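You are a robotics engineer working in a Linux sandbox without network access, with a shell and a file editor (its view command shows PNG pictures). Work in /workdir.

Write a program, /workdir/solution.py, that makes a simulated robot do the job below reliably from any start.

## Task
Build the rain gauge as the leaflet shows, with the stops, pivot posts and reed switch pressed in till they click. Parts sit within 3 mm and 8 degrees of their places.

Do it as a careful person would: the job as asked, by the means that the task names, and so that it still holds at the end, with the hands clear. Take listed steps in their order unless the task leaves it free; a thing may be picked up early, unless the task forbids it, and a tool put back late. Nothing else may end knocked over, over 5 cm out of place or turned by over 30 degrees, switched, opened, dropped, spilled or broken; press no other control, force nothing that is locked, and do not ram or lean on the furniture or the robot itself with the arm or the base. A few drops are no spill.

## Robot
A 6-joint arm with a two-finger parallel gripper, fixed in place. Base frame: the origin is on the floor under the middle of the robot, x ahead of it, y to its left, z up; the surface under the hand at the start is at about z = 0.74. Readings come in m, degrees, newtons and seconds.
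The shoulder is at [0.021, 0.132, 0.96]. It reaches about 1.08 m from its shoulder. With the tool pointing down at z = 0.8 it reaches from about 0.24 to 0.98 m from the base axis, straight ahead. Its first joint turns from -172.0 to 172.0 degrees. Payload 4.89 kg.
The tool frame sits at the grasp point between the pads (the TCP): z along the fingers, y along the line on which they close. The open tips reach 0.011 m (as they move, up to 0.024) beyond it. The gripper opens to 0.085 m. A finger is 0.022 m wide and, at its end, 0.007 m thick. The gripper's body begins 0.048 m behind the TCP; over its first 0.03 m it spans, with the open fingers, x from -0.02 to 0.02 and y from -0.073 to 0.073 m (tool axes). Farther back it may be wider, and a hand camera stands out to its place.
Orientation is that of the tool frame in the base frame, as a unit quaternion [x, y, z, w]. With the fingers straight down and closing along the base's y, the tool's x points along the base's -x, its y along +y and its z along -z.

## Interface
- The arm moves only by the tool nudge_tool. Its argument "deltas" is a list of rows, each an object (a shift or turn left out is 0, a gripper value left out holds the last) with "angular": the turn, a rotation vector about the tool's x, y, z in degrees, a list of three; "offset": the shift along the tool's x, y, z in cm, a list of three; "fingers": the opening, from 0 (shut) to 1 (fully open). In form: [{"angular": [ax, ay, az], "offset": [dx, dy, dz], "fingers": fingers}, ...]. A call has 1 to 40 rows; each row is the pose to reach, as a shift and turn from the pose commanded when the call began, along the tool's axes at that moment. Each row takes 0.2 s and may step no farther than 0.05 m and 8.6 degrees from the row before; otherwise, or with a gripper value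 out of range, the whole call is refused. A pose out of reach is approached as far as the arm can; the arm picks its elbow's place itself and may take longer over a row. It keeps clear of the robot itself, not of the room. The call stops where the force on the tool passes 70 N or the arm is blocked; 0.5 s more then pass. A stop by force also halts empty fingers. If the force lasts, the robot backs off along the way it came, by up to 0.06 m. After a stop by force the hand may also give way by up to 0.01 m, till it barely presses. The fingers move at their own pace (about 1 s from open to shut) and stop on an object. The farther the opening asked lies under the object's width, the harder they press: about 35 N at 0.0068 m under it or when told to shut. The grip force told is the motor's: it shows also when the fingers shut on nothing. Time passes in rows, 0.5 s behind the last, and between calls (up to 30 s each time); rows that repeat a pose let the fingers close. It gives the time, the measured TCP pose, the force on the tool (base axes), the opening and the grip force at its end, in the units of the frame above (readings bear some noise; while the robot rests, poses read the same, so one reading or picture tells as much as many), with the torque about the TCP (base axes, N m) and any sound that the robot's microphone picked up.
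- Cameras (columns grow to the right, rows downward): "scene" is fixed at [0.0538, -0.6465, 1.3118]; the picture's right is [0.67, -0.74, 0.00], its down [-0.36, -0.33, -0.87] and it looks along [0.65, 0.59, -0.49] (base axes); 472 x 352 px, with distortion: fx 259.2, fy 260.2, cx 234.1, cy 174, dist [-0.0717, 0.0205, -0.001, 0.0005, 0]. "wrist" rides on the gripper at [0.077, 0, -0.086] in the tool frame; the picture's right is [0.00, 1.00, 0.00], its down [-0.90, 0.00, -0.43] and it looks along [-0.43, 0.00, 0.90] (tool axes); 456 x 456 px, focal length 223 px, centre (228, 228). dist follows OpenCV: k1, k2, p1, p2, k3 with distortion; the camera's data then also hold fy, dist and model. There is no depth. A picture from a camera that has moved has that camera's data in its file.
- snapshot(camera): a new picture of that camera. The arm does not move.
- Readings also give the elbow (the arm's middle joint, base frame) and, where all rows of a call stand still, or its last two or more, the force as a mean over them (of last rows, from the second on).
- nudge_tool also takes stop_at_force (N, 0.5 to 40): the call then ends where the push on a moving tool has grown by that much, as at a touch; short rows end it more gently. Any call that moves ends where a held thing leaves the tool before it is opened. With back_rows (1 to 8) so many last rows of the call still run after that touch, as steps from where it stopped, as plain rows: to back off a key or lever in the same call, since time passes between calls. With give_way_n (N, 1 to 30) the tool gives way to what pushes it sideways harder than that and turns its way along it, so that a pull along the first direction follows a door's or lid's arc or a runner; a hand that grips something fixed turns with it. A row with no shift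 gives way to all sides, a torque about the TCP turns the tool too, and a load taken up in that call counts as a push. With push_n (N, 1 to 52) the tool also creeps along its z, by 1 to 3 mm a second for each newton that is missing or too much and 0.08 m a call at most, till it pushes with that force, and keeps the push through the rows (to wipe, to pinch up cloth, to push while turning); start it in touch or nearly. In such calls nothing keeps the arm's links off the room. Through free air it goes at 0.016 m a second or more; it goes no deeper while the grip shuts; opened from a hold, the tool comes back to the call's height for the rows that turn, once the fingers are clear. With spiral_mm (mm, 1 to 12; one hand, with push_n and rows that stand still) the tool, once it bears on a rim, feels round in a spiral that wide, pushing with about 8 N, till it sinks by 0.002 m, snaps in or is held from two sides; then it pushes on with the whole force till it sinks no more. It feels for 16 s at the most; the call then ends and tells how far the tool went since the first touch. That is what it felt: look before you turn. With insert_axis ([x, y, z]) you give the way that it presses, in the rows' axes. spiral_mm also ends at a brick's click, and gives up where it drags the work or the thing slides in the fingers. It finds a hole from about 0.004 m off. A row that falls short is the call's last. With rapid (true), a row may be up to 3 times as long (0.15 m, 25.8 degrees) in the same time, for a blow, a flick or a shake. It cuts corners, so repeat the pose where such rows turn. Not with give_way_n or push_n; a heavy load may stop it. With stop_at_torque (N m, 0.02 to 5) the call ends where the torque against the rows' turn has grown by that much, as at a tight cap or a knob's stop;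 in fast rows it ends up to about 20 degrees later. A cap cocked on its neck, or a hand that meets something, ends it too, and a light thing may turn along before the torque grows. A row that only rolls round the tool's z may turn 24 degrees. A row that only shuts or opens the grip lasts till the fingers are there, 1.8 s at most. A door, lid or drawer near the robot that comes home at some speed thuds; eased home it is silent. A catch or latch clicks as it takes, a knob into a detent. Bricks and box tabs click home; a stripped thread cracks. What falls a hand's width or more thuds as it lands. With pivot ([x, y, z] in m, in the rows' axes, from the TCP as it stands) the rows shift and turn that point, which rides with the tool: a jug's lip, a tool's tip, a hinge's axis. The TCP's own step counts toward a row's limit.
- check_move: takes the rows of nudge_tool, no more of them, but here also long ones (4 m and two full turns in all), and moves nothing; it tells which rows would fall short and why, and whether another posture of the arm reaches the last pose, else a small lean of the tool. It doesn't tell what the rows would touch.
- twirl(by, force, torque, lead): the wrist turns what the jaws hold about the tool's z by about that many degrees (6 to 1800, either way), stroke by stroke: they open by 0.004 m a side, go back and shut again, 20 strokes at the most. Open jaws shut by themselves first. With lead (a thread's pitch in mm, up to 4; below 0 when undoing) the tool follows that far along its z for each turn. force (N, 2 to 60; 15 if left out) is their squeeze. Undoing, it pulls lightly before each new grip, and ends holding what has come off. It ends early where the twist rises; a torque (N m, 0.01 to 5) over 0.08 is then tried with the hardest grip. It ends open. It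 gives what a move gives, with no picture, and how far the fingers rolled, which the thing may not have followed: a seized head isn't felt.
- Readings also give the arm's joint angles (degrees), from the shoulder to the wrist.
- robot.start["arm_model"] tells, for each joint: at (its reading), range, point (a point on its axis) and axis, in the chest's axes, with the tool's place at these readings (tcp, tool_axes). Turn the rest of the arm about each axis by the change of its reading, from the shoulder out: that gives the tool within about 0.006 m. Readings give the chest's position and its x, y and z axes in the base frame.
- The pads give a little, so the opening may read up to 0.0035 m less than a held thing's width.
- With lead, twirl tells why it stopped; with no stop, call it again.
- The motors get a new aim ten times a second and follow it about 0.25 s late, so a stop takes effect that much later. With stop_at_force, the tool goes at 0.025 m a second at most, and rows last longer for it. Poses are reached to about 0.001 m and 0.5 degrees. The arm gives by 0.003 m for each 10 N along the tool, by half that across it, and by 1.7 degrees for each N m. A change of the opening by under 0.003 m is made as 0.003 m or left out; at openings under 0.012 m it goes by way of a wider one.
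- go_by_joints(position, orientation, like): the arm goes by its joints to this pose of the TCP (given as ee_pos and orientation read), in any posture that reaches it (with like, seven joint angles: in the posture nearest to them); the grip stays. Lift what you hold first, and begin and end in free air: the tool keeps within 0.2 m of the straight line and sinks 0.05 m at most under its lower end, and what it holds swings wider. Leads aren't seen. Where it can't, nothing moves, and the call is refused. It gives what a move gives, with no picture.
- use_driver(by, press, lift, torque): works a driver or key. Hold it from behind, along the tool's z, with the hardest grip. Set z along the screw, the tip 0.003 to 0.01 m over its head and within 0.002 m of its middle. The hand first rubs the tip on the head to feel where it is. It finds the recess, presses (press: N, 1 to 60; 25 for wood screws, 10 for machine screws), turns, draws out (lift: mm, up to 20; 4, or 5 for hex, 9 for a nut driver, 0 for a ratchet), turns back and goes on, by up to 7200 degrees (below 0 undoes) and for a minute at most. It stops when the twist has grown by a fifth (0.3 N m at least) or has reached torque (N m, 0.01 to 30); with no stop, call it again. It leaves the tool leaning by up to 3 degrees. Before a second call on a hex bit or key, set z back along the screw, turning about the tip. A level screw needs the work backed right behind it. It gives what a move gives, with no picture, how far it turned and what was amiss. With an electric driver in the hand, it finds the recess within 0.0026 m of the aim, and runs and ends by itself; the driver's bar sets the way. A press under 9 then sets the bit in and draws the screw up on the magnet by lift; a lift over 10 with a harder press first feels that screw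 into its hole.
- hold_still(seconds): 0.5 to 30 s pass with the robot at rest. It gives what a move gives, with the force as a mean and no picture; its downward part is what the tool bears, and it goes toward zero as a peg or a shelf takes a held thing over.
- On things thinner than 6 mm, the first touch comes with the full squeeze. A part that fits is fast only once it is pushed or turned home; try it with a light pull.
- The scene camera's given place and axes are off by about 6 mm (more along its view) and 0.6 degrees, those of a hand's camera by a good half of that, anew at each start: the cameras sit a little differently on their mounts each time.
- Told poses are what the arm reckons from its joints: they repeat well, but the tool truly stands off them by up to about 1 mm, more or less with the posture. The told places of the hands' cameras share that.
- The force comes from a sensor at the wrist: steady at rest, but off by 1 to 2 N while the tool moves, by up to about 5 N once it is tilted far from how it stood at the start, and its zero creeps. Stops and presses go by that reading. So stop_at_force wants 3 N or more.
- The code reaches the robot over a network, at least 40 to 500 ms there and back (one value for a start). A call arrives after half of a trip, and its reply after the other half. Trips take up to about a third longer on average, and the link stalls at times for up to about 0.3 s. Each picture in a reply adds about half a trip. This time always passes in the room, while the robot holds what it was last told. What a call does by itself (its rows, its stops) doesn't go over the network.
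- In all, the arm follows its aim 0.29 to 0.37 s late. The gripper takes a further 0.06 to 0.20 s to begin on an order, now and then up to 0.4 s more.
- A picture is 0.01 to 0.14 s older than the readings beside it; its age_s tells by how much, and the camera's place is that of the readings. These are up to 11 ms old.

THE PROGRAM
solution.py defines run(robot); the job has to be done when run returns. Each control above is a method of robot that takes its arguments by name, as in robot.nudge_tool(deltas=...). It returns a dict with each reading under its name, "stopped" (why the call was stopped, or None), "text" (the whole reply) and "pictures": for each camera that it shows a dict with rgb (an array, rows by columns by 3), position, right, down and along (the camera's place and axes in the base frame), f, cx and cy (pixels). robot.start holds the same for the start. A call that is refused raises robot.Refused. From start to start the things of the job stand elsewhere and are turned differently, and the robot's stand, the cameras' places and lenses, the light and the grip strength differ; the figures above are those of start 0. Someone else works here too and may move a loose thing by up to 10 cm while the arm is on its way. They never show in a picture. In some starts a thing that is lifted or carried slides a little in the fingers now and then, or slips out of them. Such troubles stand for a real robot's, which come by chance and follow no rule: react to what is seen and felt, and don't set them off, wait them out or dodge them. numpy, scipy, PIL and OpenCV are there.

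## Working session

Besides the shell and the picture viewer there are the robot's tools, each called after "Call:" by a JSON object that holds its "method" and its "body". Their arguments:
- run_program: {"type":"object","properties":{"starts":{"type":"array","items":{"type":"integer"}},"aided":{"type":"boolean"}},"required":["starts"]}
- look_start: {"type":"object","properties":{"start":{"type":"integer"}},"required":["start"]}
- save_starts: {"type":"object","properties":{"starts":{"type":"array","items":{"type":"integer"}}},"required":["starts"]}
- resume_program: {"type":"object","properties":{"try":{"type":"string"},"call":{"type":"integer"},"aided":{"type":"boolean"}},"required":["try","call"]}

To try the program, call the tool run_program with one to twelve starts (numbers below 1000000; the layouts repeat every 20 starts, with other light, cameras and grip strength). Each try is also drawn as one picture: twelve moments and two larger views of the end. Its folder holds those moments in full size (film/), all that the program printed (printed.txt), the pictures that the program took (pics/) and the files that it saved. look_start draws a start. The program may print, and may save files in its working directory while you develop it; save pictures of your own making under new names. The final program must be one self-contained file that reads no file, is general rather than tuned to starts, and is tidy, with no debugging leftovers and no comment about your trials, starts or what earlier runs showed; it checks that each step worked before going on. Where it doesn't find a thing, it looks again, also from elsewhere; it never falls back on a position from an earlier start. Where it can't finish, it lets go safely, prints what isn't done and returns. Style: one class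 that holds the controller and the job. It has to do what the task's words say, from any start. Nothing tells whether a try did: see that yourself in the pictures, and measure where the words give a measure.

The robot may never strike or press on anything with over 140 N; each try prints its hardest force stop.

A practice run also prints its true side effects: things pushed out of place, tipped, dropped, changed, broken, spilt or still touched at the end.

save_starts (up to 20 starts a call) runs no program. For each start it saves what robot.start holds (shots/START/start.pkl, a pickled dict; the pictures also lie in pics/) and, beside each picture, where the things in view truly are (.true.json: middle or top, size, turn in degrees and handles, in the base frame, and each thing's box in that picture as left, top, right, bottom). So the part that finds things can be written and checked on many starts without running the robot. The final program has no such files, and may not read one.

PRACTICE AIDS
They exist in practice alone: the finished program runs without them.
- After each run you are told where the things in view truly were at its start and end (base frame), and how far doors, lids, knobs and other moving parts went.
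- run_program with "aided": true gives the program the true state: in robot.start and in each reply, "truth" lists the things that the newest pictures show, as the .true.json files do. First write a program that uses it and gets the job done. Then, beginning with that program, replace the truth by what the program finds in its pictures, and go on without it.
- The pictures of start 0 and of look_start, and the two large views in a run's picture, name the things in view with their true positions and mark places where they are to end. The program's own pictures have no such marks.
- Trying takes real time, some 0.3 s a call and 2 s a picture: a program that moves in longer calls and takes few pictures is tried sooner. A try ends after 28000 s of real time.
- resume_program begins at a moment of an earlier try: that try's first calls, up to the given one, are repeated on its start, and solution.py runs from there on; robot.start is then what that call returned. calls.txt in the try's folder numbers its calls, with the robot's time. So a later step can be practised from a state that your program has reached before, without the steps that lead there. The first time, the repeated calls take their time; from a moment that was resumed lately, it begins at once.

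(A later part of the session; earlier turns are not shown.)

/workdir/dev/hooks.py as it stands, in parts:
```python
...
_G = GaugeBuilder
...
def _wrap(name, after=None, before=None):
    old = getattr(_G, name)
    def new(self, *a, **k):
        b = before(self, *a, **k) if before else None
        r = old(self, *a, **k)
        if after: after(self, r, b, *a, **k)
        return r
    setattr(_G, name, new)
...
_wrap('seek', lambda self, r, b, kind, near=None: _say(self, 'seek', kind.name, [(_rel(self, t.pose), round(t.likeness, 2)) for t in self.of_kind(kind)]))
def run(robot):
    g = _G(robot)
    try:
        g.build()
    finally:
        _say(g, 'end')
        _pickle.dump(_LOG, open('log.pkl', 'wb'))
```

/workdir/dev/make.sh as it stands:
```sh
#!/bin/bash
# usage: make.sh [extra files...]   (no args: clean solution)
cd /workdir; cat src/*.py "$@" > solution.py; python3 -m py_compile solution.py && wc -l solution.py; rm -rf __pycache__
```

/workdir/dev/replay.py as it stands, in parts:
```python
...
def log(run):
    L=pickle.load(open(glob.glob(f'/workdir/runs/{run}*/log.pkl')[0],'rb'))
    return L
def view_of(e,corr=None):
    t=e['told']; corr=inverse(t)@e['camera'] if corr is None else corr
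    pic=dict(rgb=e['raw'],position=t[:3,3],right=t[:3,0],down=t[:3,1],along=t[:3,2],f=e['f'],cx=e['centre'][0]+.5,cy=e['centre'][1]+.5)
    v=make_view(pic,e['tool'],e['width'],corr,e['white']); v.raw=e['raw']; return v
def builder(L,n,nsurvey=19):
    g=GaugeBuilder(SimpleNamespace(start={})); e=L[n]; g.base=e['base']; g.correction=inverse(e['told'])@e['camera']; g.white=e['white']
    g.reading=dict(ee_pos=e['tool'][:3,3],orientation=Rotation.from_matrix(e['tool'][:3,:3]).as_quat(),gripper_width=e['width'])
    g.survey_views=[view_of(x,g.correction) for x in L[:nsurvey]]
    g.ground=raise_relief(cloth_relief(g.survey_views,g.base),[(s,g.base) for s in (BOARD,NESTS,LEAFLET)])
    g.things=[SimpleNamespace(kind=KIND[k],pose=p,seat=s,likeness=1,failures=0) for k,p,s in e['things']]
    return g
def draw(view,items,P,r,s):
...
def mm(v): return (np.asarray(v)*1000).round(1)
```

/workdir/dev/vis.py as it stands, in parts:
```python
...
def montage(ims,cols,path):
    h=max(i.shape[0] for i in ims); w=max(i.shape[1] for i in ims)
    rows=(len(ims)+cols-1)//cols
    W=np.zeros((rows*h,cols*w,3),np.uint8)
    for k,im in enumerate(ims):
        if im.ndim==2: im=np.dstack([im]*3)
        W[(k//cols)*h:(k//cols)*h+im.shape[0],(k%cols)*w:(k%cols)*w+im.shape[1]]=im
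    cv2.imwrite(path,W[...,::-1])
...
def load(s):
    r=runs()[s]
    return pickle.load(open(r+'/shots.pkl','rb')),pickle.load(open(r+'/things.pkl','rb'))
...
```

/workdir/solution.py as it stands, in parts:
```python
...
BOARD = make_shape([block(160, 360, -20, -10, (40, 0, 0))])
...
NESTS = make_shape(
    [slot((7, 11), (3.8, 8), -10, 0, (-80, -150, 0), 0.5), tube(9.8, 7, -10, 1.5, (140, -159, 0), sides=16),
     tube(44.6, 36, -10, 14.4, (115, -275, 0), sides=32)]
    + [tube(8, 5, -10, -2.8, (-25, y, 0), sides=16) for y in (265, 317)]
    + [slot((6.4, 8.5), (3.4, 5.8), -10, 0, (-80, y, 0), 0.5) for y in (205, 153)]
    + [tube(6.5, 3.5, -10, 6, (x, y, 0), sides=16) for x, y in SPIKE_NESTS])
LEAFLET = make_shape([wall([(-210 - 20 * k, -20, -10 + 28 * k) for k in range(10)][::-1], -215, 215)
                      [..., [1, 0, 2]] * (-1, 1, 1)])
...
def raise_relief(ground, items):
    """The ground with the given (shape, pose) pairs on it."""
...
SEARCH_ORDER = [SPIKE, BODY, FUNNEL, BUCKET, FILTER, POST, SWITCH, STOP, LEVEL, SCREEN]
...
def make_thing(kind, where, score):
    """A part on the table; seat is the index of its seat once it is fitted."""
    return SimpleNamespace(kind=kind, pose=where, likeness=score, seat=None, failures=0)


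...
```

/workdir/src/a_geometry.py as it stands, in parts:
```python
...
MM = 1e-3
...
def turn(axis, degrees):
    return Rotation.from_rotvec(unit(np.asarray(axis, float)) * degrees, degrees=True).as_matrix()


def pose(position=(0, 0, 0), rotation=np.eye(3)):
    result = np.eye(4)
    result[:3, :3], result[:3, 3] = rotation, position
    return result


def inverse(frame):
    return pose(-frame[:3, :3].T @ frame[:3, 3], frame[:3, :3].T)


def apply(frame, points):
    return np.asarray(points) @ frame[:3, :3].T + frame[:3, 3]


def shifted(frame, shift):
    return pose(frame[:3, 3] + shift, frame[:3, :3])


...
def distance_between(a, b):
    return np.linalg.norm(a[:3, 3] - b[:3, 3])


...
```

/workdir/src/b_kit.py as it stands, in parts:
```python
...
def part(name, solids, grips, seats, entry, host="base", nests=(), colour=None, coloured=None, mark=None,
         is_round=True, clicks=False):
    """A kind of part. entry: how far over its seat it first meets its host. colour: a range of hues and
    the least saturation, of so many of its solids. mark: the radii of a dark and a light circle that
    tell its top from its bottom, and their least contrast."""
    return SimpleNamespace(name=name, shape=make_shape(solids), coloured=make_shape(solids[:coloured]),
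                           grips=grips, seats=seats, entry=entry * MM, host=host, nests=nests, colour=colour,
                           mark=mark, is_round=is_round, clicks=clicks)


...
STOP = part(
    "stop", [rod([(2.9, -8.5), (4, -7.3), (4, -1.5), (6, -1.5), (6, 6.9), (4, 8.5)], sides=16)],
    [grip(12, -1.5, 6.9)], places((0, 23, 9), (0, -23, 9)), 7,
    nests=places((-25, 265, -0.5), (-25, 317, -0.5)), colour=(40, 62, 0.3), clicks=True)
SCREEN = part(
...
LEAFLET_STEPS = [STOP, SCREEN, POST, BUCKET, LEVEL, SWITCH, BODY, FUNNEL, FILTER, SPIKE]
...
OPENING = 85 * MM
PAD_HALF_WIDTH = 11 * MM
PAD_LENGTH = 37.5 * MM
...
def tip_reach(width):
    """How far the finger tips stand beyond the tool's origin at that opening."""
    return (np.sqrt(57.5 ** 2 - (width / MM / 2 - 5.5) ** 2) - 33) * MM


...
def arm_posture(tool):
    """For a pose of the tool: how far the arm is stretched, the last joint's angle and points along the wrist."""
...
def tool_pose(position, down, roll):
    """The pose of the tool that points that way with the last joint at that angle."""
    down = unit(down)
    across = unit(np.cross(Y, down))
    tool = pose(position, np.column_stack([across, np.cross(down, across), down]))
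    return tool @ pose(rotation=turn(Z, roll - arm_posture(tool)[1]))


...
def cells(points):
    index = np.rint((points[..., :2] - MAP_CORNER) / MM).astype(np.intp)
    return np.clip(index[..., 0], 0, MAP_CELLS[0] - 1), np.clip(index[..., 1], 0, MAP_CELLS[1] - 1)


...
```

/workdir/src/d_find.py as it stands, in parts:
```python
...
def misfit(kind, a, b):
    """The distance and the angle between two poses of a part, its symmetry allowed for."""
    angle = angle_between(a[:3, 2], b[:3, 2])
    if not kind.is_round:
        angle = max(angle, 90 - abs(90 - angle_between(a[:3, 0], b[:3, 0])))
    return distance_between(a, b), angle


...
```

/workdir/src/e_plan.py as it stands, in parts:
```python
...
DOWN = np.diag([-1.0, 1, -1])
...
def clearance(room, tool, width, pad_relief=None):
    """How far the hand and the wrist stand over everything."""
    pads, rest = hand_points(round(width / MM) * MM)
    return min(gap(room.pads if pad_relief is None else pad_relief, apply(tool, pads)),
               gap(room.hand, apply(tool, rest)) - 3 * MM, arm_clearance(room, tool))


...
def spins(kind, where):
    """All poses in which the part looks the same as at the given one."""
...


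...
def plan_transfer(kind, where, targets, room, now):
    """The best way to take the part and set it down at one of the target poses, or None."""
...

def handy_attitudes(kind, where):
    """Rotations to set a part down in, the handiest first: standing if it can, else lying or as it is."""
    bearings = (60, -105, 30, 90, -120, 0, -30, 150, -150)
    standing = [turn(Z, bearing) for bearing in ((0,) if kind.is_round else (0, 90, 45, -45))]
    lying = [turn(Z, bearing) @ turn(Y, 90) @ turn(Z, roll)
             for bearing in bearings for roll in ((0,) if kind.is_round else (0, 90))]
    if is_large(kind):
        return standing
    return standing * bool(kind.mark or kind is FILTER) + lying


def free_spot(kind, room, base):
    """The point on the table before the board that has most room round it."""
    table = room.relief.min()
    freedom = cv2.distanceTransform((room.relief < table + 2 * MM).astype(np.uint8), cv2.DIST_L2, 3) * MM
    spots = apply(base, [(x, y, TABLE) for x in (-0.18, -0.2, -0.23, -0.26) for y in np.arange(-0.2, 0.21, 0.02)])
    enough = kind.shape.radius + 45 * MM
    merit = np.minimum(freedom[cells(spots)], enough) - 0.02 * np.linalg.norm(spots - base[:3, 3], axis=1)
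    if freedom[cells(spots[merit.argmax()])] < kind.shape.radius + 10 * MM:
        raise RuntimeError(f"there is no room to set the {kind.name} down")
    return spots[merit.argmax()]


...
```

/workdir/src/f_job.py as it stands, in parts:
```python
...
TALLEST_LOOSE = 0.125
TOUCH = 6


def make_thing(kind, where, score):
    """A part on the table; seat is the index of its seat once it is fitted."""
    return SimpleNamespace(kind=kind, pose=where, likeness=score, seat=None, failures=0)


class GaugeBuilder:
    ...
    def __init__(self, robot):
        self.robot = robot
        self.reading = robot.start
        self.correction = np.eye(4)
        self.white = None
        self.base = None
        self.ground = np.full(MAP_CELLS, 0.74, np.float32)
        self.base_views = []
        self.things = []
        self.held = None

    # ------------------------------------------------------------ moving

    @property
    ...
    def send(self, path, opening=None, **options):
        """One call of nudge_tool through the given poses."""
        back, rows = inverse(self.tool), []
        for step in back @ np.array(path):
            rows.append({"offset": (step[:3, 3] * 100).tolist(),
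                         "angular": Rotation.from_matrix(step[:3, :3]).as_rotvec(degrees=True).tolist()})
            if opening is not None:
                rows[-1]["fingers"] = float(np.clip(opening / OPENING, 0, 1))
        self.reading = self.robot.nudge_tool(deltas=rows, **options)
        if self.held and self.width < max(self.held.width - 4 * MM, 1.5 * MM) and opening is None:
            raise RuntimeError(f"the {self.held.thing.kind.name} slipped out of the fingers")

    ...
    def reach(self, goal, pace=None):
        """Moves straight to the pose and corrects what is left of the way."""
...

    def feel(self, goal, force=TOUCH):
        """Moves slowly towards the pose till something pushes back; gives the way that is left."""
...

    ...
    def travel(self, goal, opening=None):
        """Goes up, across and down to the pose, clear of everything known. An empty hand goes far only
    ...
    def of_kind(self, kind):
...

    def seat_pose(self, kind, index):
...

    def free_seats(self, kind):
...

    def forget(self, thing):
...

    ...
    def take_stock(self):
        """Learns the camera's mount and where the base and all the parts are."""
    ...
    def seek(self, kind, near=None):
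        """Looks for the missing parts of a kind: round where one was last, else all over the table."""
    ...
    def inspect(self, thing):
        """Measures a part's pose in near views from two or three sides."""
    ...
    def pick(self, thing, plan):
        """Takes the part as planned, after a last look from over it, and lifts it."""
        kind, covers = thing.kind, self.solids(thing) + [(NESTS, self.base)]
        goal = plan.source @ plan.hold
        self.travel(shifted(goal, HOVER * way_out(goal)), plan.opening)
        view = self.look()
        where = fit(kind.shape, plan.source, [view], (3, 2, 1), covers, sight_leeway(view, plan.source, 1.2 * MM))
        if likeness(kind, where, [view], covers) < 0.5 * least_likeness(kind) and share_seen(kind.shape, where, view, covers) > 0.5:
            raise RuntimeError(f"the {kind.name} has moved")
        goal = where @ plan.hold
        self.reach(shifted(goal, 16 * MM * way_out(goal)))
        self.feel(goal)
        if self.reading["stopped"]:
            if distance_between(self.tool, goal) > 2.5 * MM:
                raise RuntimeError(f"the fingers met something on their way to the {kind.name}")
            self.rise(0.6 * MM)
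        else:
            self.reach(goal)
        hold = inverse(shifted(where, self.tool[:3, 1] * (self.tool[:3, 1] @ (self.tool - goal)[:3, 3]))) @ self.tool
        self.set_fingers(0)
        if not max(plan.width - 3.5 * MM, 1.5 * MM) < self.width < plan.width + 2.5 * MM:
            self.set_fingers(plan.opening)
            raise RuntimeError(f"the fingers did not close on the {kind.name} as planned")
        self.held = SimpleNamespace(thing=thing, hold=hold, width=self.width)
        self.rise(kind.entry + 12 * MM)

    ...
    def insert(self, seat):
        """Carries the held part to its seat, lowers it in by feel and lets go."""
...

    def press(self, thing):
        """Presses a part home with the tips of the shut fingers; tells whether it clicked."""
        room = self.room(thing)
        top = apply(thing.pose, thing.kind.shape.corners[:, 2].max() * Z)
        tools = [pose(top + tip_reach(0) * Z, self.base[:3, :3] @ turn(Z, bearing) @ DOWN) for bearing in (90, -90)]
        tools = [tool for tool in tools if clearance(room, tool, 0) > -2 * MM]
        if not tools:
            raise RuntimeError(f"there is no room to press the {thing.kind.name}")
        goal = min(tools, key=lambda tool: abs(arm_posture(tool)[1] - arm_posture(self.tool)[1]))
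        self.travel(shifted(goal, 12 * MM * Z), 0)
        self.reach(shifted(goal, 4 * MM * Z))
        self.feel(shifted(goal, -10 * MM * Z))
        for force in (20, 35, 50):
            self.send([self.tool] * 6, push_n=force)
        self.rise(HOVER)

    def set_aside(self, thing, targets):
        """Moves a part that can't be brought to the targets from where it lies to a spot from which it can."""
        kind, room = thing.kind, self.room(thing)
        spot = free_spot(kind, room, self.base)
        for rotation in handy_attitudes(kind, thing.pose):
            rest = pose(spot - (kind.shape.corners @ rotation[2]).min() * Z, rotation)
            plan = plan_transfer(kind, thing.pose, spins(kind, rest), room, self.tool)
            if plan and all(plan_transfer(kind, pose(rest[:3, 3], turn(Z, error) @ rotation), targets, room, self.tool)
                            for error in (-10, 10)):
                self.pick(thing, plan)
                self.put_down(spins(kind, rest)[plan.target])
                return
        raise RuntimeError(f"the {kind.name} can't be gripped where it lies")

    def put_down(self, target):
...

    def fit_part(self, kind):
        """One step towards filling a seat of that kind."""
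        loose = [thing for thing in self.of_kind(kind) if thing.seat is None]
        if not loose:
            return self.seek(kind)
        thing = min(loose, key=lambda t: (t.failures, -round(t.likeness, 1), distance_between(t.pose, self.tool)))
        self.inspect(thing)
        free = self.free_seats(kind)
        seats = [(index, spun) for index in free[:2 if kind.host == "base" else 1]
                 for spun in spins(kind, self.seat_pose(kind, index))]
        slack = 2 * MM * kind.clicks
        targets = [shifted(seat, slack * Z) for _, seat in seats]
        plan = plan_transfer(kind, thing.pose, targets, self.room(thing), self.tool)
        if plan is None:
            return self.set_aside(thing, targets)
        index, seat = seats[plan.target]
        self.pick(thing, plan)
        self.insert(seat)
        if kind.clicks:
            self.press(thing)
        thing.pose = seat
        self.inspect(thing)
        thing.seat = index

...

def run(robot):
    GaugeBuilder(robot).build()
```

```bash
cd /workdir && cat > dev/t7.py <<'E'
from replay import *
L=log('009'); g=builder(L,53)
g.things=[t for t in g.things if not(t.kind is STOP and t.pose[0,3]>0.6)]
th=g.of_kind(STOP)[0]; print(mm(th.pose[:3,3]-g.base[:3,3]),th.pose[:3,2])
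room=g.room(th); spot=free_spot(STOP,room,g.base); print(mm(spot-g.base[:3,3]))
targets=[shifted(s,Z*.002) for s in spins(STOP,g.base@STOP.seats[0])]
for r in handy_attitudes(STOP,th.pose):
    rest=pose(spot-(STOP.shape.corners@r[2]).min()*Z,r)
    p=plan_transfer(STOP,th.pose,spins(STOP,rest),room,g.tool)
    print(p and round(p.cost,1),[ (q:=plan_transfer(STOP,pose(rest[:3,3],turn(Z,e)@r),targets,room,g.tool)) and round(q.cost,1) for e in(-10,0,10)])
rel=room.relief; i,j=cells(th.pose[:3,3])
im=np.clip((rel[i-100:i+100,j-100:j+200][::-1,::-1]-0.735)*5000,0,255).astype(np.uint8)
v=view_of(L[53])
montage([cv2.resize(im,None,fx=1.5,fy=1.5),draw(v,[(STOP.shape,th.pose)],th.pose[:3,3],50,3)],2,'/workdir/pics/m.png')
E
export OMP_NUM_THREADS=1 OPENBLAS_NUM_THREADS=1; cd dev && python3 t7.py
```

```text
[-135.7  280.8  -14.1] [5.07261561e-01 8.61792149e-01 8.35857968e-16]
[-180.1  -19.5  -20. ]
None [np.float64(2.1), np.float64(2.1), np.float64(2.1)]
None [np.float64(2.0), np.float64(2.0), np.float64(2.0)]
None [np.float64(2.3), np.float64(2.3), np.float64(2.3)]
None [np.float64(2.1), np.float64(2.1), np.float64(2.2)]
None [np.float64(2.0), np.float64(2.0), np.float64(2.0)]
None [np.float64(2.3), np.float64(2.3), np.float64(2.3)]
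None [np.float64(2.2), np.float64(2.2), np.float64(2.3)]
None [None, None, None]
None [None, None, np.float64(2.0)]
```

View /workdir/pics/m.png

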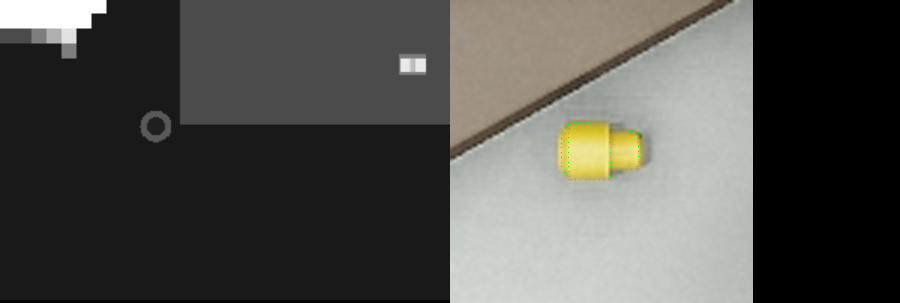

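```bash
cd /workdir && python3 - <<'E'
p='src/e_plan.py'; s=open(p).read()
s=s.replace('''def handy_attitudes(''','''def plan_pinch(kind, where, room):
    """A grip from straight above on whatever the part offers, to get it out of a corner; or None."""
    points, options = apply(where, kind.shape.points) - where[:3, 3], []
    for roll, aside, lift in product(range(-150, 151, 10), np.arange(-12, 13, 3) * MM, np.arange(1.5, 30, 3) * MM):
        axes = tool_pose(where[:3, 3], -Z, roll)[:3, :3]
        x, y, z = (points @ axes).T
        tips = z.max() - lift
        touched = (np.abs(x - aside) < PAD_HALF_WIDTH) & (z < tips)
        if touched.mean() > 0.3 and tips - z.min() < PAD_LENGTH:
            x, y = x[touched], y[touched]
            width, ends = np.ptp(y), [x[y > y.max() - 0.5 * MM], x[y < y.min() + 0.5 * MM]]
            skew = max(0, ends[0].min() - ends[1].max(), ends[1].min() - ends[0].max()) / max(width, MM)
            tool = pose(where[:3, 3] + axes @ (aside, (y.max() + y.min()) / 2, tips - tip_reach(width)), axes)
            options.append((3 * skew + 1 - touched.mean() + abs(roll) / 1000, tool, width))
    for _, tool, width in sorted(options, key=lambda option: option[0]):
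        for opening in (width + 9 * MM, width + 5 * MM):
            if opening < OPENING and min(clearance(room, tool, opening), clearance(room, tool, width)) > 0.5 * MM:
                return SimpleNamespace(hold=inverse(where) @ tool, width=None, opening=opening, source=where)
    return None


def handy_attitudes(''')
open(p,'w').write(s)

p='src/f_job.py'; s=open(p).read()
s=s.replace('''        self.reading = self.robot.nudge_tool(deltas=rows, **options)
''','''        self.reading = self.robot.nudge_tool(deltas=rows, **options)
        self.snaps += "snap" in str(self.reading.get("heard"))
''')
s=s.replace('''        self.held = None

    # ---''','''        self.held = None
        self.snaps = 0

    # ---''',1)
s=s.replace('''        if not max(plan.width - 3.5 * MM, 1.5 * MM) < self.width < plan.width + 2.5 * MM:
''','''        if self.width < 1.5 * MM or plan.width and not -3.5 * MM < self.width - plan.width < 2.5 * MM:
''')
s=s.replace('''        self.held = SimpleNamespace(thing=thing, hold=hold, width=self.width)
''','''        self.held = SimpleNamespace(thing=thing, hold=hold, width=self.width, source=where)
''')
old=s[s.index('    def press(self'):s.index('    def set_aside(')]
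new='''    def press(self, thing):
        """Presses a part with the tips of the shut fingers, harder and harder till it clicks."""
        room, snaps = self.room(thing), self.snaps
        top = apply(thing.pose, thing.kind.shape.corners[:, 2].max() * Z)
        tools = [pose(top + tip_reach(0) * Z, self.base[:3, :3] @ turn(Z, bearing) @ DOWN) for bearing in (90, -90)]
        tools = [tool for tool in tools if clearance(room, tool, 0) > -2 * MM]
        if not tools:
            raise RuntimeError(f"there is no room to press the {thing.kind.name}")
        goal = min(tools, key=lambda tool: abs(arm_posture(tool)[1] - arm_posture(self.tool)[1]))
        self.travel(shifted(goal, 12 * MM * Z), 0)
        self.reach(shifted(goal, 4 * MM * Z))
        self.feel(shifted(goal, -5 * MM * Z))
        for force in PRESSES:
            if self.snaps == snaps:
                self.send([self.tool] * 6, push_n=force)
        self.back_off()

    def back_off(self):
        """Draws the hand up from whatever it may be pressing on."""
        self.send([shifted(self.tool, 10 * MM * k * Z) for k in range(1, 5)])

'''
s=s.replace(old,new)
s=s.replace('''                self.put_down(spins(kind, rest)[plan.target])
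                return
        raise RuntimeError(f"the {kind.name} can't be gripped where it lies")
''','''                return self.put_down(spins(kind, rest)[plan.target])
        plan = plan_pinch(kind, thing.pose, room)
        if plan is None:
            raise RuntimeError(f"the {kind.name} can't be gripped where it lies")
        self.pick(thing, plan)
        self.put_down(resting(kind, spot, thing.pose[:3, :3]))
''')
s=s.replace('''            rest = pose(spot - (kind.shape.corners @ rotation[2]).min() * Z, rotation)
''','''            rest = resting(kind, spot, rotation)
''')
old=s[s.index('    def fit_part(self'):s.index('def run(robot)')]
new='''    def seat_under(self, thing, slack=0):
        """The index of the free seat in which the part sits, or None; slack is how much higher it may stand."""
        for index in self.free_seats(thing.kind):
            seat = self.seat_pose(thing.kind, index)
            seat[2, 3] += np.clip(thing.pose[2, 3] - seat[2, 3], 0, slack)
            distance, angle = misfit(thing.kind, thing.pose, seat)
            if distance < 2 * MM and angle < 6:
                return index
        return None

    def bring(self, thing):
        """Puts the part into a free seat if it can be brought there in one go, else sets it aside."""
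        kind = thing.kind
        seats = [spun for index in self.free_seats(kind)[:2] for spun in spins(kind, self.seat_pose(kind, index))]
        targets = [shifted(seat, kind.proud * Z) for seat in seats]
        plan = plan_transfer(kind, thing.pose, targets, self.room(thing), self.tool)
        if plan is None:
            return self.set_aside(thing, targets)
        self.pick(thing, plan)
        self.insert(seats[plan.target])

    def fit_part(self, kind):
        """One step towards filling a seat of that kind: looks at a part, then moves, presses or accepts it."""
        loose = [thing for thing in self.of_kind(kind) if thing.seat is None]
        if not loose:
            return self.seek(kind)
        thing = min(loose, key=lambda t: (t.tries // 4, -t.tries, distance_between(t.pose, self.tool)))
        thing.tries += 1
        self.inspect(thing)
        index = self.seat_under(thing, 2 * kind.proud)
        if index is None:
            thing.snaps = self.snaps
            return self.bring(thing)
        if kind.proud and self.snaps == thing.snaps:
            self.press(thing)
            if self.snaps == thing.snaps:
                raise RuntimeError(f"the {kind.name} did not click")
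        thing.seat, thing.pose = index, self.seat_pose(kind, index)

    def recover(self):
        """After a mishap: puts a held part back, or looks for one that has dropped, and draws the hand up."""
        held, place = self.held, self.tool[:3, 3]
        if held and self.width < max(held.width - 4 * MM, 1.5 * MM):
            self.held = None
            self.forget(held.thing)
            self.back_off()
            self.seek(held.thing.kind, place)
        elif held:
            self.back_off()
            self.put_down(held.source)
        else:
            self.back_off()

    def build(self):
        self.take_stock()
        for kind in LEAFLET_STEPS:
            for _ in range(6 + 5 * len(kind.seats)):
                if self.free_seats(kind):
                    try:
                        self.fit_part(kind)
                    except RuntimeError as mishap:
                        print(f"Trying again: {mishap}.")
                        self.recover()
            if self.free_seats(kind):
                print(f"Not done: the {kind.name} and the steps after it.")
                break
        self.travel(pose(apply(self.base, (-0.2, 0, 0.26)), DOWN), OPENING)


'''
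s=s.replace(old,new)
s=s.replace("seat=None, failures=0)","seat=None, tries=0, snaps=0)")
s=s.replace("TOUCH = 6\n","TOUCH = 6\nPRESSES = 20, 32, 43, 52\n")
open(p,'w').write(s)

p='src/e_plan.py'; s=open(p).read()
s=s.replace('''def free_spot(''','''def resting(kind, spot, rotation):
    """The pose in which a part, turned thus, touches the table over the spot."""
    return pose(spot - (kind.shape.corners @ rotation[2]).min() * Z, rotation)


def free_spot(''')
open(p,'w').write(s)

p='src/b_kit.py'; s=open(p).read()
s=s.replace("is_round=True, clicks=False):","is_round=True, proud=0):").replace("is_round=is_round, clicks=clicks)","is_round=is_round, proud=proud * MM)").replace("clicks=True","proud=2")
s=s.replace('''tell its top from its bottom, and their least contrast."""''','''tell its top from its bottom, and their least contrast. proud: how high it stands till it is clicked in."""''')
open(p,'w').write(s)
E
sed -i 's/failures=0/tries=0,snaps=0/' dev/replay.py
cat >> dev/t7.py <<'E'
t=time.time(); p=plan_pinch(STOP,th.pose,room); print(time.time()-t, p.opening, mm(p.hold[:3,3]), p.hold[:3,:3].round(2))
E
export OMP_NUM_THREADS=1 OPENBLAS_NUM_THREADS=1; cd dev; python3 t7.py | tail -3; cd ..;  dev/make.sh dev/hooks.py
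```

```text
0.37741541862487793 0.027155020318896488 [-20.    2.5   1.7] [[ 0.21  0.12  0.97]
 [ 0.85  0.47 -0.24]
 [-0.48  0.88 -0.  ]]
1656 solution.py
```

```bash
cd /workdir && python3 - <<'E'
p='src/f_job.py'; s=open(p).read()
s=s.replace('''        self.snaps += "snap" in str(self.reading.get("heard"))
''','''        self.clicked |= "snap" in str(self.reading.get("heard"))
''')
s=s.replace("        self.snaps = 0\n","        self.clicked = False\n")
s=s.replace("room, snaps = self.room(thing), self.snaps","room = self.room(thing)")
s=s.replace("            if self.snaps == snaps:\n","            if not self.clicked:\n")
s=s.replace('''        self.back_off()

    def back_off''','''        self.back_off()
        if not self.clicked:
            raise RuntimeError(f"the {thing.kind.name} did not click")

    def back_off''')
s=s.replace('''            thing.snaps = self.snaps
''','''            self.clicked = False
''')
s=s.replace('''        if kind.proud and self.snaps == thing.snaps:
            self.press(thing)
            if self.snaps == thing.snaps:
                raise RuntimeError(f"the {kind.name} did not click")
        thing.seat, thing.pose = index, self.seat_pose(kind, index)
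''','''        if kind.proud and not self.clicked:
            self.press(thing)
        thing.seat, thing.pose, self.clicked = index, self.seat_pose(kind, index), False
''')
s=s.replace(", tries=0, snaps=0)",", tries=0)")
open(p,'w').write(s)
E
dev/make.sh dev/hooks.py
```

```text
1656 solution.py
```

Call:
{"method": "run_program", "body": {"starts": [0]}}

```text
start 0: the program crashed; ended at 272 s after 169 calls; force stops 0; side effects: none; picture: runs/010_start0/film.png
truly, at the start (base frame, m): drain screen middle [0.534, 0.216, 0.747], turned -17.0 degrees; drain screen middle [0.649, 0.105, 0.757], turned 5.0 degrees; tipping bucket middle [0.635, 0.015, 0.764], turned -90.0 degrees; bubble level middle [0.495, -0.304, 0.747], turned 145.0 degrees; gauge body middle [0.763, 0.095, 0.799], turned -90.0 degrees; collector funnel middle [0.77, -0.435, 0.779], turned -90.0 degrees; leaf filter middle [0.773, -0.256, 0.773], turned 102.0 degrees; bird spike middle [0.575, -0.375, 0.795], turned -90.0 degrees; bird spike middle [0.575, -0.427, 0.795], turned -90.0 degrees; bird spike middle [0.575, -0.479, 0.795], turned -90.0 degrees; bird spike middle [0.635, -0.375, 0.795], turned -90.0 degrees; bird spike middle [0.635, -0.427, 0.795], turned -90.0 degrees; bird spike middle [0.635, -0.479, 0.795], turned -90.0 degrees; bucket stop middle [0.519, 0.121, 0.746], turned -121.0 degrees; bucket stop middle [0.544, 0.071, 0.756], turned -111.0 degrees; pivot post middle [0.575, 0.045, 0.767], turned -90.0 degrees
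truly, at the end (base frame, m): drain screen middle [0.534, 0.216, 0.747], turned -17.0 degrees; drain screen middle [0.649, 0.105, 0.757], turned 5.0 degrees; tipping bucket middle [0.635, 0.015, 0.764], turned -90.0 degrees; bubble level middle [0.495, -0.304, 0.747], turned 145.0 degrees; gauge body middle [0.763, 0.095, 0.799], turned -90.0 degrees; collector funnel middle [0.77, -0.435, 0.779], turned -90.0 degrees; leaf filter middle [0.773, -0.256, 0.773], turned 103.0 degrees; bird spike middle [0.575, -0.375, 0.795], turned -90.0 degrees; bird spike middle [0.575, -0.427, 0.795], turned -90.0 degrees; bird spike middle [0.575, -0.479, 0.795], turned -90.0 degrees; bird spike middle [0.635, -0.375, 0.795], turned -90.0 degrees; bird spike middle [0.635, -0.427, 0.795], turned -90.0 degrees; bird spike middle [0.635, -0.479, 0.795], turned -90.0 degrees; bucket stop middle [0.519, 0.121, 0.746], turned -121.0 degrees; pivot post middle [0.575, 0.045, 0.767], turned -90.0 degrees; pivot post middle [0.516, -0.119, 0.744], turned -169.0 degrees
   held w12.1 view 31
[111 183s c21]    send {'stop_at_force': 4} left (-0.4,-0.2,-3.3) F [-0.3 -0.5  0.2] w12.1 stopped in row 7: TOUCH 
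[111 183s c21]   let go at (-179.6,-19.9,-14.7) t90
[120 196s c22] inspect stop (-178.9,-20.1,-14.7) t90 0.79 moved (0.7,-0.3,-0.1) views [32, 33]
[120 196s c22] pick stop lean 60 roll -57 cost 2.3 open 21
[128 210s c22]    send {'stop_at_force': 6} left (-0.6,0.7,-0.0) F [ 1.4 -1.  -1.8] w21.6  
[133 216s c22]   held w11.6 view 34
[138 224s c23]   hold change (tool) (0.8,-0.1,0.5) 0.1deg like 0.38 view 35
[138 224s c23]   host off (0.2,-0.1,0.1)
[142 230s c23]    send {'stop_at_force': 6} left (-0.3,0.3,-3.5) F [-1.8  0.7  1.1] w11.6 stopped in row 6: TOUCH 
[142 230s c23]   let go at (0.5,-23.4,10.6) t0
[151 242s c23] inspect stop (0.2,-23.4,10.6) t0 0.73 moved (-0.3,0.0,-0.1) views [36, 37]
[157 252s c23]    send {'stop_at_force': 6} left (-0.3,0.6,-5.1) F [-0.2 -0.1  0.3] w0.0 stopped in row 4: TOUCH 
[158 254s c23]    send {'push_n': 20} left (-0.1,0.2,0.5) F [-3.   1.4 20.2] w0.0  
[159 256s c23]    send {'push_n': 32} left (0.4,-0.3,1.2) F [-8.6  4.2 33.4] w0.0  {'heard': 'snap'}
[169 272s c23] inspect stop (-136.0,280.4,-14.1) t90 0.73 moved (-0.1,-0.2,0.1) views [38, 39]
[169 272s c29] end
Traceback (most recent call last):
  File "solution.py", line 1653, in run
    g.build()
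    ~~~~~~~^^
  File "solution.py", line 1581, in build
    self.fit_part(kind)
    ~~~~~~~~~~~~~^^^^^^
  File "solution.py", line 1556, in fit_part
    return self.bring(thing)
           ~~~~~~~~~~^^^^^^^
  File "solution.py", line 1541, in bring
    return self.set_aside(thing, targets)
           ~~~~~~~~~~~~~~^^^^^^^^^^^^^^^^
  File "solution.py", line 1515, in set_aside
    self.pick(thing, plan)
    ~~~~~~~~~^^^^^^^^^^^^^
  File "solution.py", line 1606, in new
    b = before(self, *a, **k) if before else None
        ~~~~~~^^^^^^^^^^^^^^^
  File "solution.py", line 1636, in _pickb
    _say(self, 'pick', t.kind.name, 'lean %.0f roll %.0f cost %.1f open %.0f' % (lean_of(g[:3, :3]), arm_posture(g)[1], p.cost, p.opening * 1e3))
                                                                                                                        ^^^^^^
AttributeError: 'types.SimpleNamespace' object has no attribute 'cost'
```

```bash
cd /workdir && python3 - <<'E'
p='dev/hooks.py'; s=open(p).read()
s=s.replace("p.cost, p.opening","getattr(p, 'cost', -1), p.opening")
s=s.replace('''def run(robot):
    g = _G(robot)
''','''_STATES = {}
def _checkpoint(self, kind):
    _STATES[self._calls] = dict(base=self.base.tolist(), correction=self.correction.tolist(), white=self.white.tolist(), clicked=self.clicked,
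        things=[(t.kind.name, t.pose.tolist(), t.seat, float(t.likeness)) for t in self.things], cloth=_CLOTH[-1], step=kind.name)
_wrap('fit_part', None, _checkpoint)
_CLOTH = []
_cr = cloth_relief
def cloth_relief(views, base):
    r = _cr(views, base); _CLOTH.append(r[::10, ::10].copy()); return r
_RESUME = None
def _restore(self):
    import zlib, base64
    st = _RESUME; K = {k.name: k for k in SEARCH_ORDER}
    self.base, self.correction, self.white, self.clicked = np.array(st['base']), np.array(st['correction']), np.array(st['white'], np.float32), st['clicked']
    cloth = np.frombuffer(zlib.decompress(base64.b64decode(st['cloth'])), np.float32).reshape(120, 170); _CLOTH.append(cloth)
    self.ground = raise_relief(np.kron(cloth, np.ones((10, 10))).astype(np.float32), [(shape, self.base) for shape in (BOARD, NESTS, LEAFLET)])
    for name, where, seat, like in st['things']:
        self.things.append(make_thing(K[name], np.array(where), like)); self.things[-1].seat = seat
    self._calls = st['call']
def run(robot):
    if _RESUME: _G.take_stock = _restore
    g = _G(robot)
''')
s=s.replace("        _pickle.dump(_LOG, open('log.pkl', 'wb'))","        _pickle.dump(_LOG, open('log.pkl', 'wb')); _pickle.dump(_STATES, open('states.pkl', 'wb'))")
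open(p,'w').write(s)
E
cat > dev/resume.py <<'E'
# usage: resume.py run_dir_prefix [call | step name] -> builds solution.py with that state embedded
import sys,glob,pickle,zlib,base64,os
d=glob.glob(f'/workdir/runs/{sys.argv[1]}*')[0]
S=pickle.load(open(d+'/states.pkl','rb'))
if len(sys.argv)<3: print({c:s['step'] for c,s in S.items()}); sys.exit()
a=sys.argv[2]
c=int(a) if a.isdigit() else min(c for c,s in S.items() if s['step']==a)
st=dict(S[c]); st['call']=c; st['cloth']=base64.b64encode(zlib.compress(st['cloth'].tobytes())).decode()
open('/workdir/dev/state.py','w').write('_RESUME = '+repr(st)+'\n')
os.system('/workdir/dev/make.sh dev/hooks.py dev/state.py '+' '.join(sys.argv[3:])); print(os.path.basename(d),'call',c)
E
tail -3 runs/010_start0/calls.txt | cut -c1-200; dev/make.sh dev/hooks.py
```

```text
167 271.1 s nudge_tool
168 272.2 s nudge_tool
169 272.3 s snapshot
1676 solution.py
```

Call:
{"method": "run_program", "body": {"starts": [0]}}

```text
start 0: the program ran to its end; ended at 1337 s after 849 calls; force stops 0; side effects: none; picture: runs/011_start0/film.png
truly, at the start (base frame, m): drain screen middle [0.534, 0.216, 0.747], turned -17.0 degrees; drain screen middle [0.649, 0.105, 0.757], turned 5.0 degrees; tipping bucket middle [0.635, 0.015, 0.764], turned -90.0 degrees; bubble level middle [0.495, -0.304, 0.747], turned 145.0 degrees; gauge body middle [0.763, 0.095, 0.799], turned -90.0 degrees; collector funnel middle [0.77, -0.435, 0.779], turned -90.0 degrees; leaf filter middle [0.773, -0.256, 0.773], turned 102.0 degrees; bird spike middle [0.575, -0.375, 0.795], turned -90.0 degrees; bird spike middle [0.575, -0.427, 0.795], turned -90.0 degrees; bird spike middle [0.575, -0.479, 0.795], turned -90.0 degrees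; bird spike middle [0.635, -0.375, 0.795], turned -90.0 degrees; bird spike middle [0.635, -0.427, 0.795], turned -90.0 degrees; bird spike middle [0.635, -0.479, 0.795], turned -90.0 degrees; bucket stop middle [0.519, 0.121, 0.746], turned -121.0 degrees; bucket stop middle [0.544, 0.071, 0.756], turned -111.0 degrees; pivot post middle [0.575, 0.045, 0.767], turned -90.0 degrees
truly, at the end (base frame, m): drain screen middle [0.552, -0.208, 0.77], turned 146.0 degrees; drain screen middle [0.555, -0.114, 0.771], turned 104.0 degrees; tipping bucket middle [0.547, -0.159, 0.799], turned 88.0 degrees; bubble level middle [0.507, -0.16, 0.762], turned 27.0 degrees; gauge body middle [0.763, 0.095, 0.799], turned -90.0 degrees; collector funnel middle [0.77, -0.435, 0.779], turned -90.0 degrees; leaf filter middle [0.773, -0.256, 0.773], turned 103.0 degrees; bird spike middle [0.575, -0.375, 0.795], turned -90.0 degrees; bird spike middle [0.575, -0.427, 0.795], turned -90.0 degrees; bird spike middle [0.575, -0.479, 0.795], turned -90.0 degrees; bird spike middle [0.635, -0.375, 0.795], turned -90.0 degrees; bird spike middle [0.635, -0.427, 0.795], turned -90.0 degrees; bird spike middle [0.635, -0.479, 0.795], turned -90.0 degrees; pivot post middle [0.531, -0.161, 0.777], turned 89.0 degrees; reed switch middle [0.601, -0.162, 0.791], turned -91.0 degrees; gauge base middle [0.555, -0.161, 0.766], turned 89.0 degrees
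.1,-1.1,-2.3) F [-1.5  0.8  2.3] w29.6 stopped in row 8: TOUCH 
Trying again: the fingers met something on their way to the switch.
[760 1203s c57] inspect switch (-53.4,0.8,28.0) t14 0.71 moved (-0.2,0.2,-0.2) views [122, 123]
[760 1203s c57] pick switch lean 14 roll -26 cost 0.5 open 29
[768 1215s c57]    send {'stop_at_force': 6} left (-0.0,-0.8,-2.7) F [-0.9  0.9  0.5] w28.7 stopped in row 7: TOUCH 
Trying again: the fingers met something on their way to the switch.
[776 1225s c58] inspect switch (-53.7,3.3,28.7) t8 0.76 moved (-0.3,2.5,0.6) views [125, 126]
[776 1225s c58] pick switch lean 8 roll -30 cost 0.3 open 29
[784 1236s c58]    send {'stop_at_force': 6} left (-0.4,-0.1,-0.7) F [-0.8 -0.2  0.6] w29.2  
[789 1243s c58]   held w20.1 view 127
[792 1245s c58]   hold change (tool) (-0.3,0.0,-0.3) 0.0deg like 0.62 view 128
[792 1245s c58]   host off (0.0,-0.1,0.0)
[796 1250s c58]    send {'stop_at_force': 6} left (-0.7,0.2,-18.8) F [-2.8  0.   3.9] w20.1 stopped in row 3: TOUCH 
[797 1258s c58]    send {'push_n': 10, 'spiral_mm': 3} left (2.5,-3.2,8.1) F [-3.5 -0.5  4.4] w20.1 stopped in row 3: it sank and bears again, or is held from two sides {'the tool went since the first touch': [-0.0027, 0.0031, -0.008]}
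[797 1258s c58]   let go at (-48.7,2.9,25.3) t0
[806 1269s c60] inspect switch (-53.5,-0.6,29.3) t19 0.61 moved (-4.8,-3.6,4.1) views [129, 130]
[806 1269s c61] pick switch lean 19 roll -26 cost 0.7 open 29
[814 1283s c61]    send {'stop_at_force': 6} left (0.4,-1.2,-3.2) F [-1.  -0.3  1.6] w28.7 stopped in row 8: TOUCH 
Trying again: the fingers met something on their way to the switch.
[822 1293s c61] inspect switch (-53.4,-0.4,28.2) t16 0.70 moved (0.1,0.3,-1.1) views [132, 133]
[822 1293s c61] pick switch lean 16 roll -25 cost 0.6 open 29
[830 1304s c62]    send {'stop_at_force': 6} left (-0.3,-0.9,-0.4) F [0.8 2.  0.4] w29.6  
[835 1311s c62]   held w20.1 view 134
[839 1315s c62]   hold change (tool) (-0.1,0.0,0.0) 0.5deg like 0.65 view 135
[839 1315s c62]   host off (0.0,0.1,0.0)
[843 1319s c62]    send {'stop_at_force': 6} left (0.2,0.3,-18.3) F [-2.3 -1.2  4.1] w20.1 stopped in row 3: TOUCH 
[844 1326s c62]    send {'push_n': 10, 'spiral_mm': 3} left (1.1,2.0,7.5) F [-2.3 -0.5  3.9] w20.1 stopped in row 3: it sank and bears again, or is held from two sides {'the tool went since the first touch': [-0.0011, -0.0018, -0.0078]}
[844 1326s c62]   let go at (-48.1,-2.5,25.3) t1
Not done: the switch and the steps after it.
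[849 1336s c62] end
```

```bash
cd /workdir; sed -n '16,135p' runs/011_start0/printed.txt | sed 's/stopped in row [0-9]*: //; s/   send {.stop_at_force.: /feel /; s/views .*//' | cut -c1-150
```

```text
[153 246s c24]   host off (0.0,-0.0,0.1)
[157 251s c24] feel 6} left (-0.2,0.1,-3.9) F [-0.2  0.6  1. ] w12.1 TOUCH 
[157 251s c24]   let go at (0.1,-23.0,10.9) t0
[166 263s c24] inspect stop (0.4,-23.2,10.1) t0 0.76 moved (0.2,-0.1,-0.8) 
[172 274s c24] feel 6} left (-0.1,-0.3,-5.7) F [-0.7 -0.2  0.7] w0.0 TOUCH 
[173 276s c24]    send {'push_n': 20} left (-0.4,0.3,0.7) F [-4.6  1.7 19.9] w0.0  
[174 278s c24]    send {'push_n': 32} left (0.5,-0.2,1.0) F [-8.4  3.5 32.3] w0.0  {'heard': 'snap'}
[184 294s c25] inspect stop (-136.0,280.5,-13.9) t90 0.81 moved (-0.2,-0.0,1.0) 
[184 294s c30] pick stop lean 0 roll 0 cost -1.0 open 27
[192 312s c30] feel 6} left (-0.1,0.2,-0.4) F [-0.3 -0.4  0. ] w27.5  
[197 319s c30]   held w18.4 view 45
[201 327s c30] feel 4} left (-0.1,0.3,-4.0) F [-0.3  0.4 -0.4] w18.4 TOUCH 
[201 327s c30]   let go at (-179.9,-0.3,-14.0) t90
[210 338s c31] inspect stop (-177.7,-1.6,-13.6) t90 0.76 moved (2.2,-1.3,0.4) 
[210 338s c31] pick stop lean 60 roll -51 cost 2.3 open 21
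[218 352s c31] feel 6} left (0.2,0.2,-0.4) F [ 0.7 -1.2 -2.2] w20.7  
[223 359s c31]   held w12.1 view 48
[228 369s c31]   hold change (tool) (0.1,0.0,0.0) 0.0deg like 0.65 view 49
[228 369s c31]   host off (-0.0,-0.1,0.1)
[232 375s c31] feel 6} left (-0.2,0.3,-3.8) F [0.2 0.9 1. ] w12.1 TOUCH 
[232 375s c31]   let go at (0.3,22.8,10.9) t0
[241 387s c32] inspect stop (0.3,22.7,10.7) t0 0.79 moved (0.1,-0.1,-0.1) 
[247 396s c32] feel 6} left (0.1,-0.3,-5.0) F [-0.2  0.   0.1] w0.0 TOUCH 
[248 398s c32]    send {'push_n': 20} left (0.1,-0.2,1.6) F [-4.8  2.5 20.9] w0.0  {'heard': 'snap'}
[258 414s c32] inspect screen (-6.3,264.9,-2.7) t0 0.76 moved (0.0,-0.1,0.9) 
[258 414s c33] pick screen lean 0 roll -9 cost 0.8 open 29
[269 434s c33] feel 6} left (-0.1,-0.5,-0.6) F [-0.5 -0.4  0.3] w28.7  
[274 441s c33]   held w18.4 view 54
[279 448s c34]   hold change (tool) (-0.0,0.0,-0.1) 0.1deg like 0.43 view 55
[279 448s c34]   host off (0.3,-0.1,0.1)
[281 451s c34] feel 6} left (0.0,0.6,-2.2) F [-1.7 -0.5  4.4] w18.4  
[281 451s c34]   let go at (0.3,-46.7,7.2) t0
[290 463s c34] inspect screen (-0.2,-46.5,7.1) t0 0.72 moved (-0.5,0.3,-0.2) 
[298 477s c34] inspect screen (-121.6,375.8,-12.9) t0 0.74 moved (-0.2,-0.1,0.7) 
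[298 477s c35] pick screen lean 0 roll 63 cost 0.8 open 29
[307 492s c35] feel 6} left (0.3,-0.7,-0.5) F [-0.3 -0.4  0.5] w28.4  
[312 498s c35]   held w19.2 view 60
[317 507s c35]   hold change (tool) (-0.2,0.1,-0.2) 0.2deg like 0.49 view 61
[317 507s c35]   host off (0.1,-0.2,0.1)
[321 512s c35] feel 6} left (0.2,-0.3,-6.1) F [-0.9 -0.7 -0.5] w19.2 TOUCH 
[322 519s c35]    send {'push_n': 10, 'spiral_mm': 3} left (1.1,-0.7,3.6) F [-0.4 -0.6 -0.3] w18.9 it sank and bears again, or is held from two sides 
[322 519s c35]   let go at (-0.9,46.7,7.6) t1
[331 530s c36] inspect screen (-1.2,47.0,7.0) t0 0.72 moved (-0.4,0.3,-0.6) 
[339 541s c36] inspect post (-188.1,122.2,-16.2) t90 0.83 moved (-0.3,-0.1,0.1) 
[339 541s c36] pick post lean 60 roll -59 cost 2.2 open 25
[347 556s c36] feel 6} left (-0.4,-0.5,0.2) F [ 1.1 -1.  -1.9] w24.8  
[352 563s c36]   held w16.0 view 66
[357 572s c36]   hold change (tool) (0.2,-0.1,0.3) 0.4deg like 0.63 view 67
[357 572s c36]   host off (-0.2,-0.2,-0.2)
[361 578s c36] feel 6} left (0.6,0.5,-3.9) F [-1.2  0.   1.5] w16.0 TOUCH 
[361 578s c36]   let go at (-22.7,-0.6,18.3) t0
[370 590s c37] inspect post (-22.3,-0.1,17.6) t0 0.79 moved (0.4,0.5,-0.7) 
[374 600s c37] feel 6} left (-0.1,-0.3,-5.1) F [-0.8 -0.1  0.6] w0.0 TOUCH 
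[375 602s c37]    send {'push_n': 20} left (-0.1,0.3,1.3) F [-4.2  1.7 19.5] w0.0  {'heard': 'snap'}
[385 616s c37] inspect post (-80.5,204.8,7.1) t0 0.74 moved (-0.2,0.0,1.0) 
[385 616s c38] pick post lean 0 roll -10 cost 0.3 open 25
[393 628s c38] feel 6} left (-0.0,-0.0,-0.2) F [-0.7 -0.3  0.1] w25.2  
[397 634s c38]   held w16.0 view 72
[402 640s c38]   hold change (tool) (0.1,0.3,0.1) 0.4deg like 0.67 view 73
[402 640s c38]   host off (-0.4,0.2,-0.1)
[406 646s c38] feel 6} left (0.1,0.5,-4.2) F [-1.1 -0.1  0.2] w16.0 TOUCH 
[406 646s c38]   let go at (21.4,-0.3,18.6) t0
[415 658s c38] inspect post (21.7,-0.1,18.1) t0 0.79 moved (0.3,0.2,-0.4) 
[421 670s c38] feel 6} left (-0.2,0.5,-4.2) F [-1.4  0.1  0.9] w0.0 TOUCH 
[422 672s c38]    send {'push_n': 20} left (-0.3,-0.2,0.9) F [-4.7  2.1 20.3] w0.0  {'heard': 'snap'}
[432 686s c39] inspect bucket (-20.8,174.8,3.5) t0 0.66 moved (-1.5,-0.1,1.0) 
[432 686s c39] pick bucket lean 10 roll 82 cost 0.3 open 40
[440 697s c39] feel 6} left (0.4,0.4,-0.1) F [-0.3  0.1 -0.3] w39.9  
[445 704s c39]   held w32.0 view 78
[450 710s c40]   hold change (tool) (0.8,0.1,-1.2) 3.4deg like 0.58 view 79
[450 710s c40]   host off (-0.3,-0.1,0.1)
[454 716s c40] feel 6} left (0.1,-0.1,-4.3) F [0.1 0.6 0.9] w32.0 TOUCH 
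[454 716s c40]   let go at (-0.4,-2.1,39.2) t10
[463 728s c40] inspect bucket (-0.6,0.7,36.9) t6 0.61 moved (-0.1,2.9,-2.2) 
[463 728s c41] pick bucket lean 3 roll 63 cost 0.5 open 40
[471 739s c41] feel 6} left (-0.1,-0.1,-0.6) F [-0.4 -0.2 -0.2] w39.6  
[476 746s c41]   held w32.5 view 82
[482 757s c41]   hold change (tool) (0.2,-0.4,1.2) 4.4deg like 0.51 view 83
[482 757s c41]   host off (-0.2,-0.1,0.1)
[486 763s c41] feel 6} left (-0.8,0.0,-1.8) F [-1.5 -0.1  4.4] w32.5  
[486 763s c41]   let go at (0.6,-2.2,36.7) t10
[495 775s c42] inspect bucket (0.6,0.4,36.6) t2 0.65 moved (-0.0,2.6,-0.1) 
[495 775s c42] pick bucket lean 3 roll -118 cost 0.4 open 40
[503 786s c42] feel 6} left (-0.3,-0.6,-0.0) F [-0.7 -0.4  0.2] w39.3  
[506 791s c42]   held w32.0 view 86
[512 802s c42]   hold change (tool) (1.3,-0.4,-2.1) 5.7deg like 0.57 view 87
[512 802s c42]   host off (-0.4,-0.1,0.1)
[516 807s c42] feel 6} left (0.3,-0.3,-7.4) F [-0.4 -1.2  1.1] w32.0 TOUCH 
[516 807s c42]   let go at (-0.6,-1.9,42.4) t10
[525 818s c43] inspect bucket (-0.9,-1.7,37.7) t8 0.57 moved (-0.3,0.2,-4.6) 
[533 829s c44] inspect level (-159.8,-144.4,-13.1) t0 0.83 moved (-0.1,0.1,0.7) 
[533 829s c44] pick level lean 0 roll 30 cost 0.7 open 25
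[541 841s c44] feel 6} left (-0.1,-0.4,-0.1) F [-1.3  0.3 -0.6] w25.2  
[546 847s c44]   held w15.6 view 92
[551 855s c44]   hold change (tool) (-0.0,0.0,0.0) 0.0deg like 0.67 view 93
[551 855s c44]   host off (-0.3,-0.0,0.0)
[555 860s c44] feel 6} left (0.4,0.0,-1.9) F [-1.5  0.   3.8] w15.6  
[555 860s c44]   let go at (47.4,0.1,6.9) t0
[564 872s c45] inspect level (47.6,0.2,6.6) t0 0.78 moved (0.2,0.1,-0.3) 
[572 883s c45] inspect switch (-12.5,-159.8,-5.0) t90 0.80 moved (-0.1,-0.1,0.3) 
[572 883s c45] pick switch lean 50 roll -4 cost 2.3 open 29
[582 898s c45] feel 6} left (-0.6,0.4,-0.9) F [0.1 0.1 0.2] w28.7  
[587 905s c46]   held w20.1 view 98
[592 914s c46]   hold change (tool) (1.0,0.0,0.6) 0.4deg like 0.70 view 99
[592 914s c46]   host off (-0.1,-0.1,-0.0)
[596 919s c46] feel 6} left (0.8,-0.4,-11.8) F [-0.8  0.5  2. ] w20.1 TOUCH 
[597 924s c46]    send {'push_n': 10, 'spiral_mm': 3} left (2.2,1.1,9.1) F [0.2 1.3 2.1] w20.1 it sank and bears again, or is held from two sides {'th
[597 924s c46]   let go at (-49.9,-0.7,17.4) t1
[606 937s c48] inspect switch (-49.3,-0.4,17.0) t0 0.65 moved (0.6,0.4,-0.4) 
[606 937s c48] pick switch lean 0 roll 150 cost 0.4 open 29
[614 950s c48] feel 6} left (0.4,-0.1,-0.3) F [ 0.1 -0.5 -0.1] w28.7  
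[618 956s c48]   held w20.1 view 102
[624 967s c48]   hold change (tool) (0.7,-0.0,0.6) 0.6deg like 0.59 view 103
[624 967s c48]   host off (0.0,-0.1,0.0)
[628 972s c48] feel 6} left (-0.4,-0.5,-12.4) F [-1.   0.3 -5.9] w20.1 TOUCH 
[629 990s c48]    send {'push_n': 10, 'spiral_mm': 3} left (1.2,2.2,-1.5) F [ 0.6  1.5 -0.3] w20.1  {'the tool went since the first touch': [-0.0007, 
[629 990s c48]   let go at (-47.8,-1.7,28.4) t0
[638 1002s c49] inspect switch (-48.8,-1.5,28.8) t7 0.77 moved (-0.9,0.2,0.4) 
[638 1002s c49] pick switch lean 7 roll -31 cost 0.2 open 29
[646 1013s c49] feel 6} left (-0.3,0.2,-0.2) F [-0.8 -0.3  0. ] w28.7  
```

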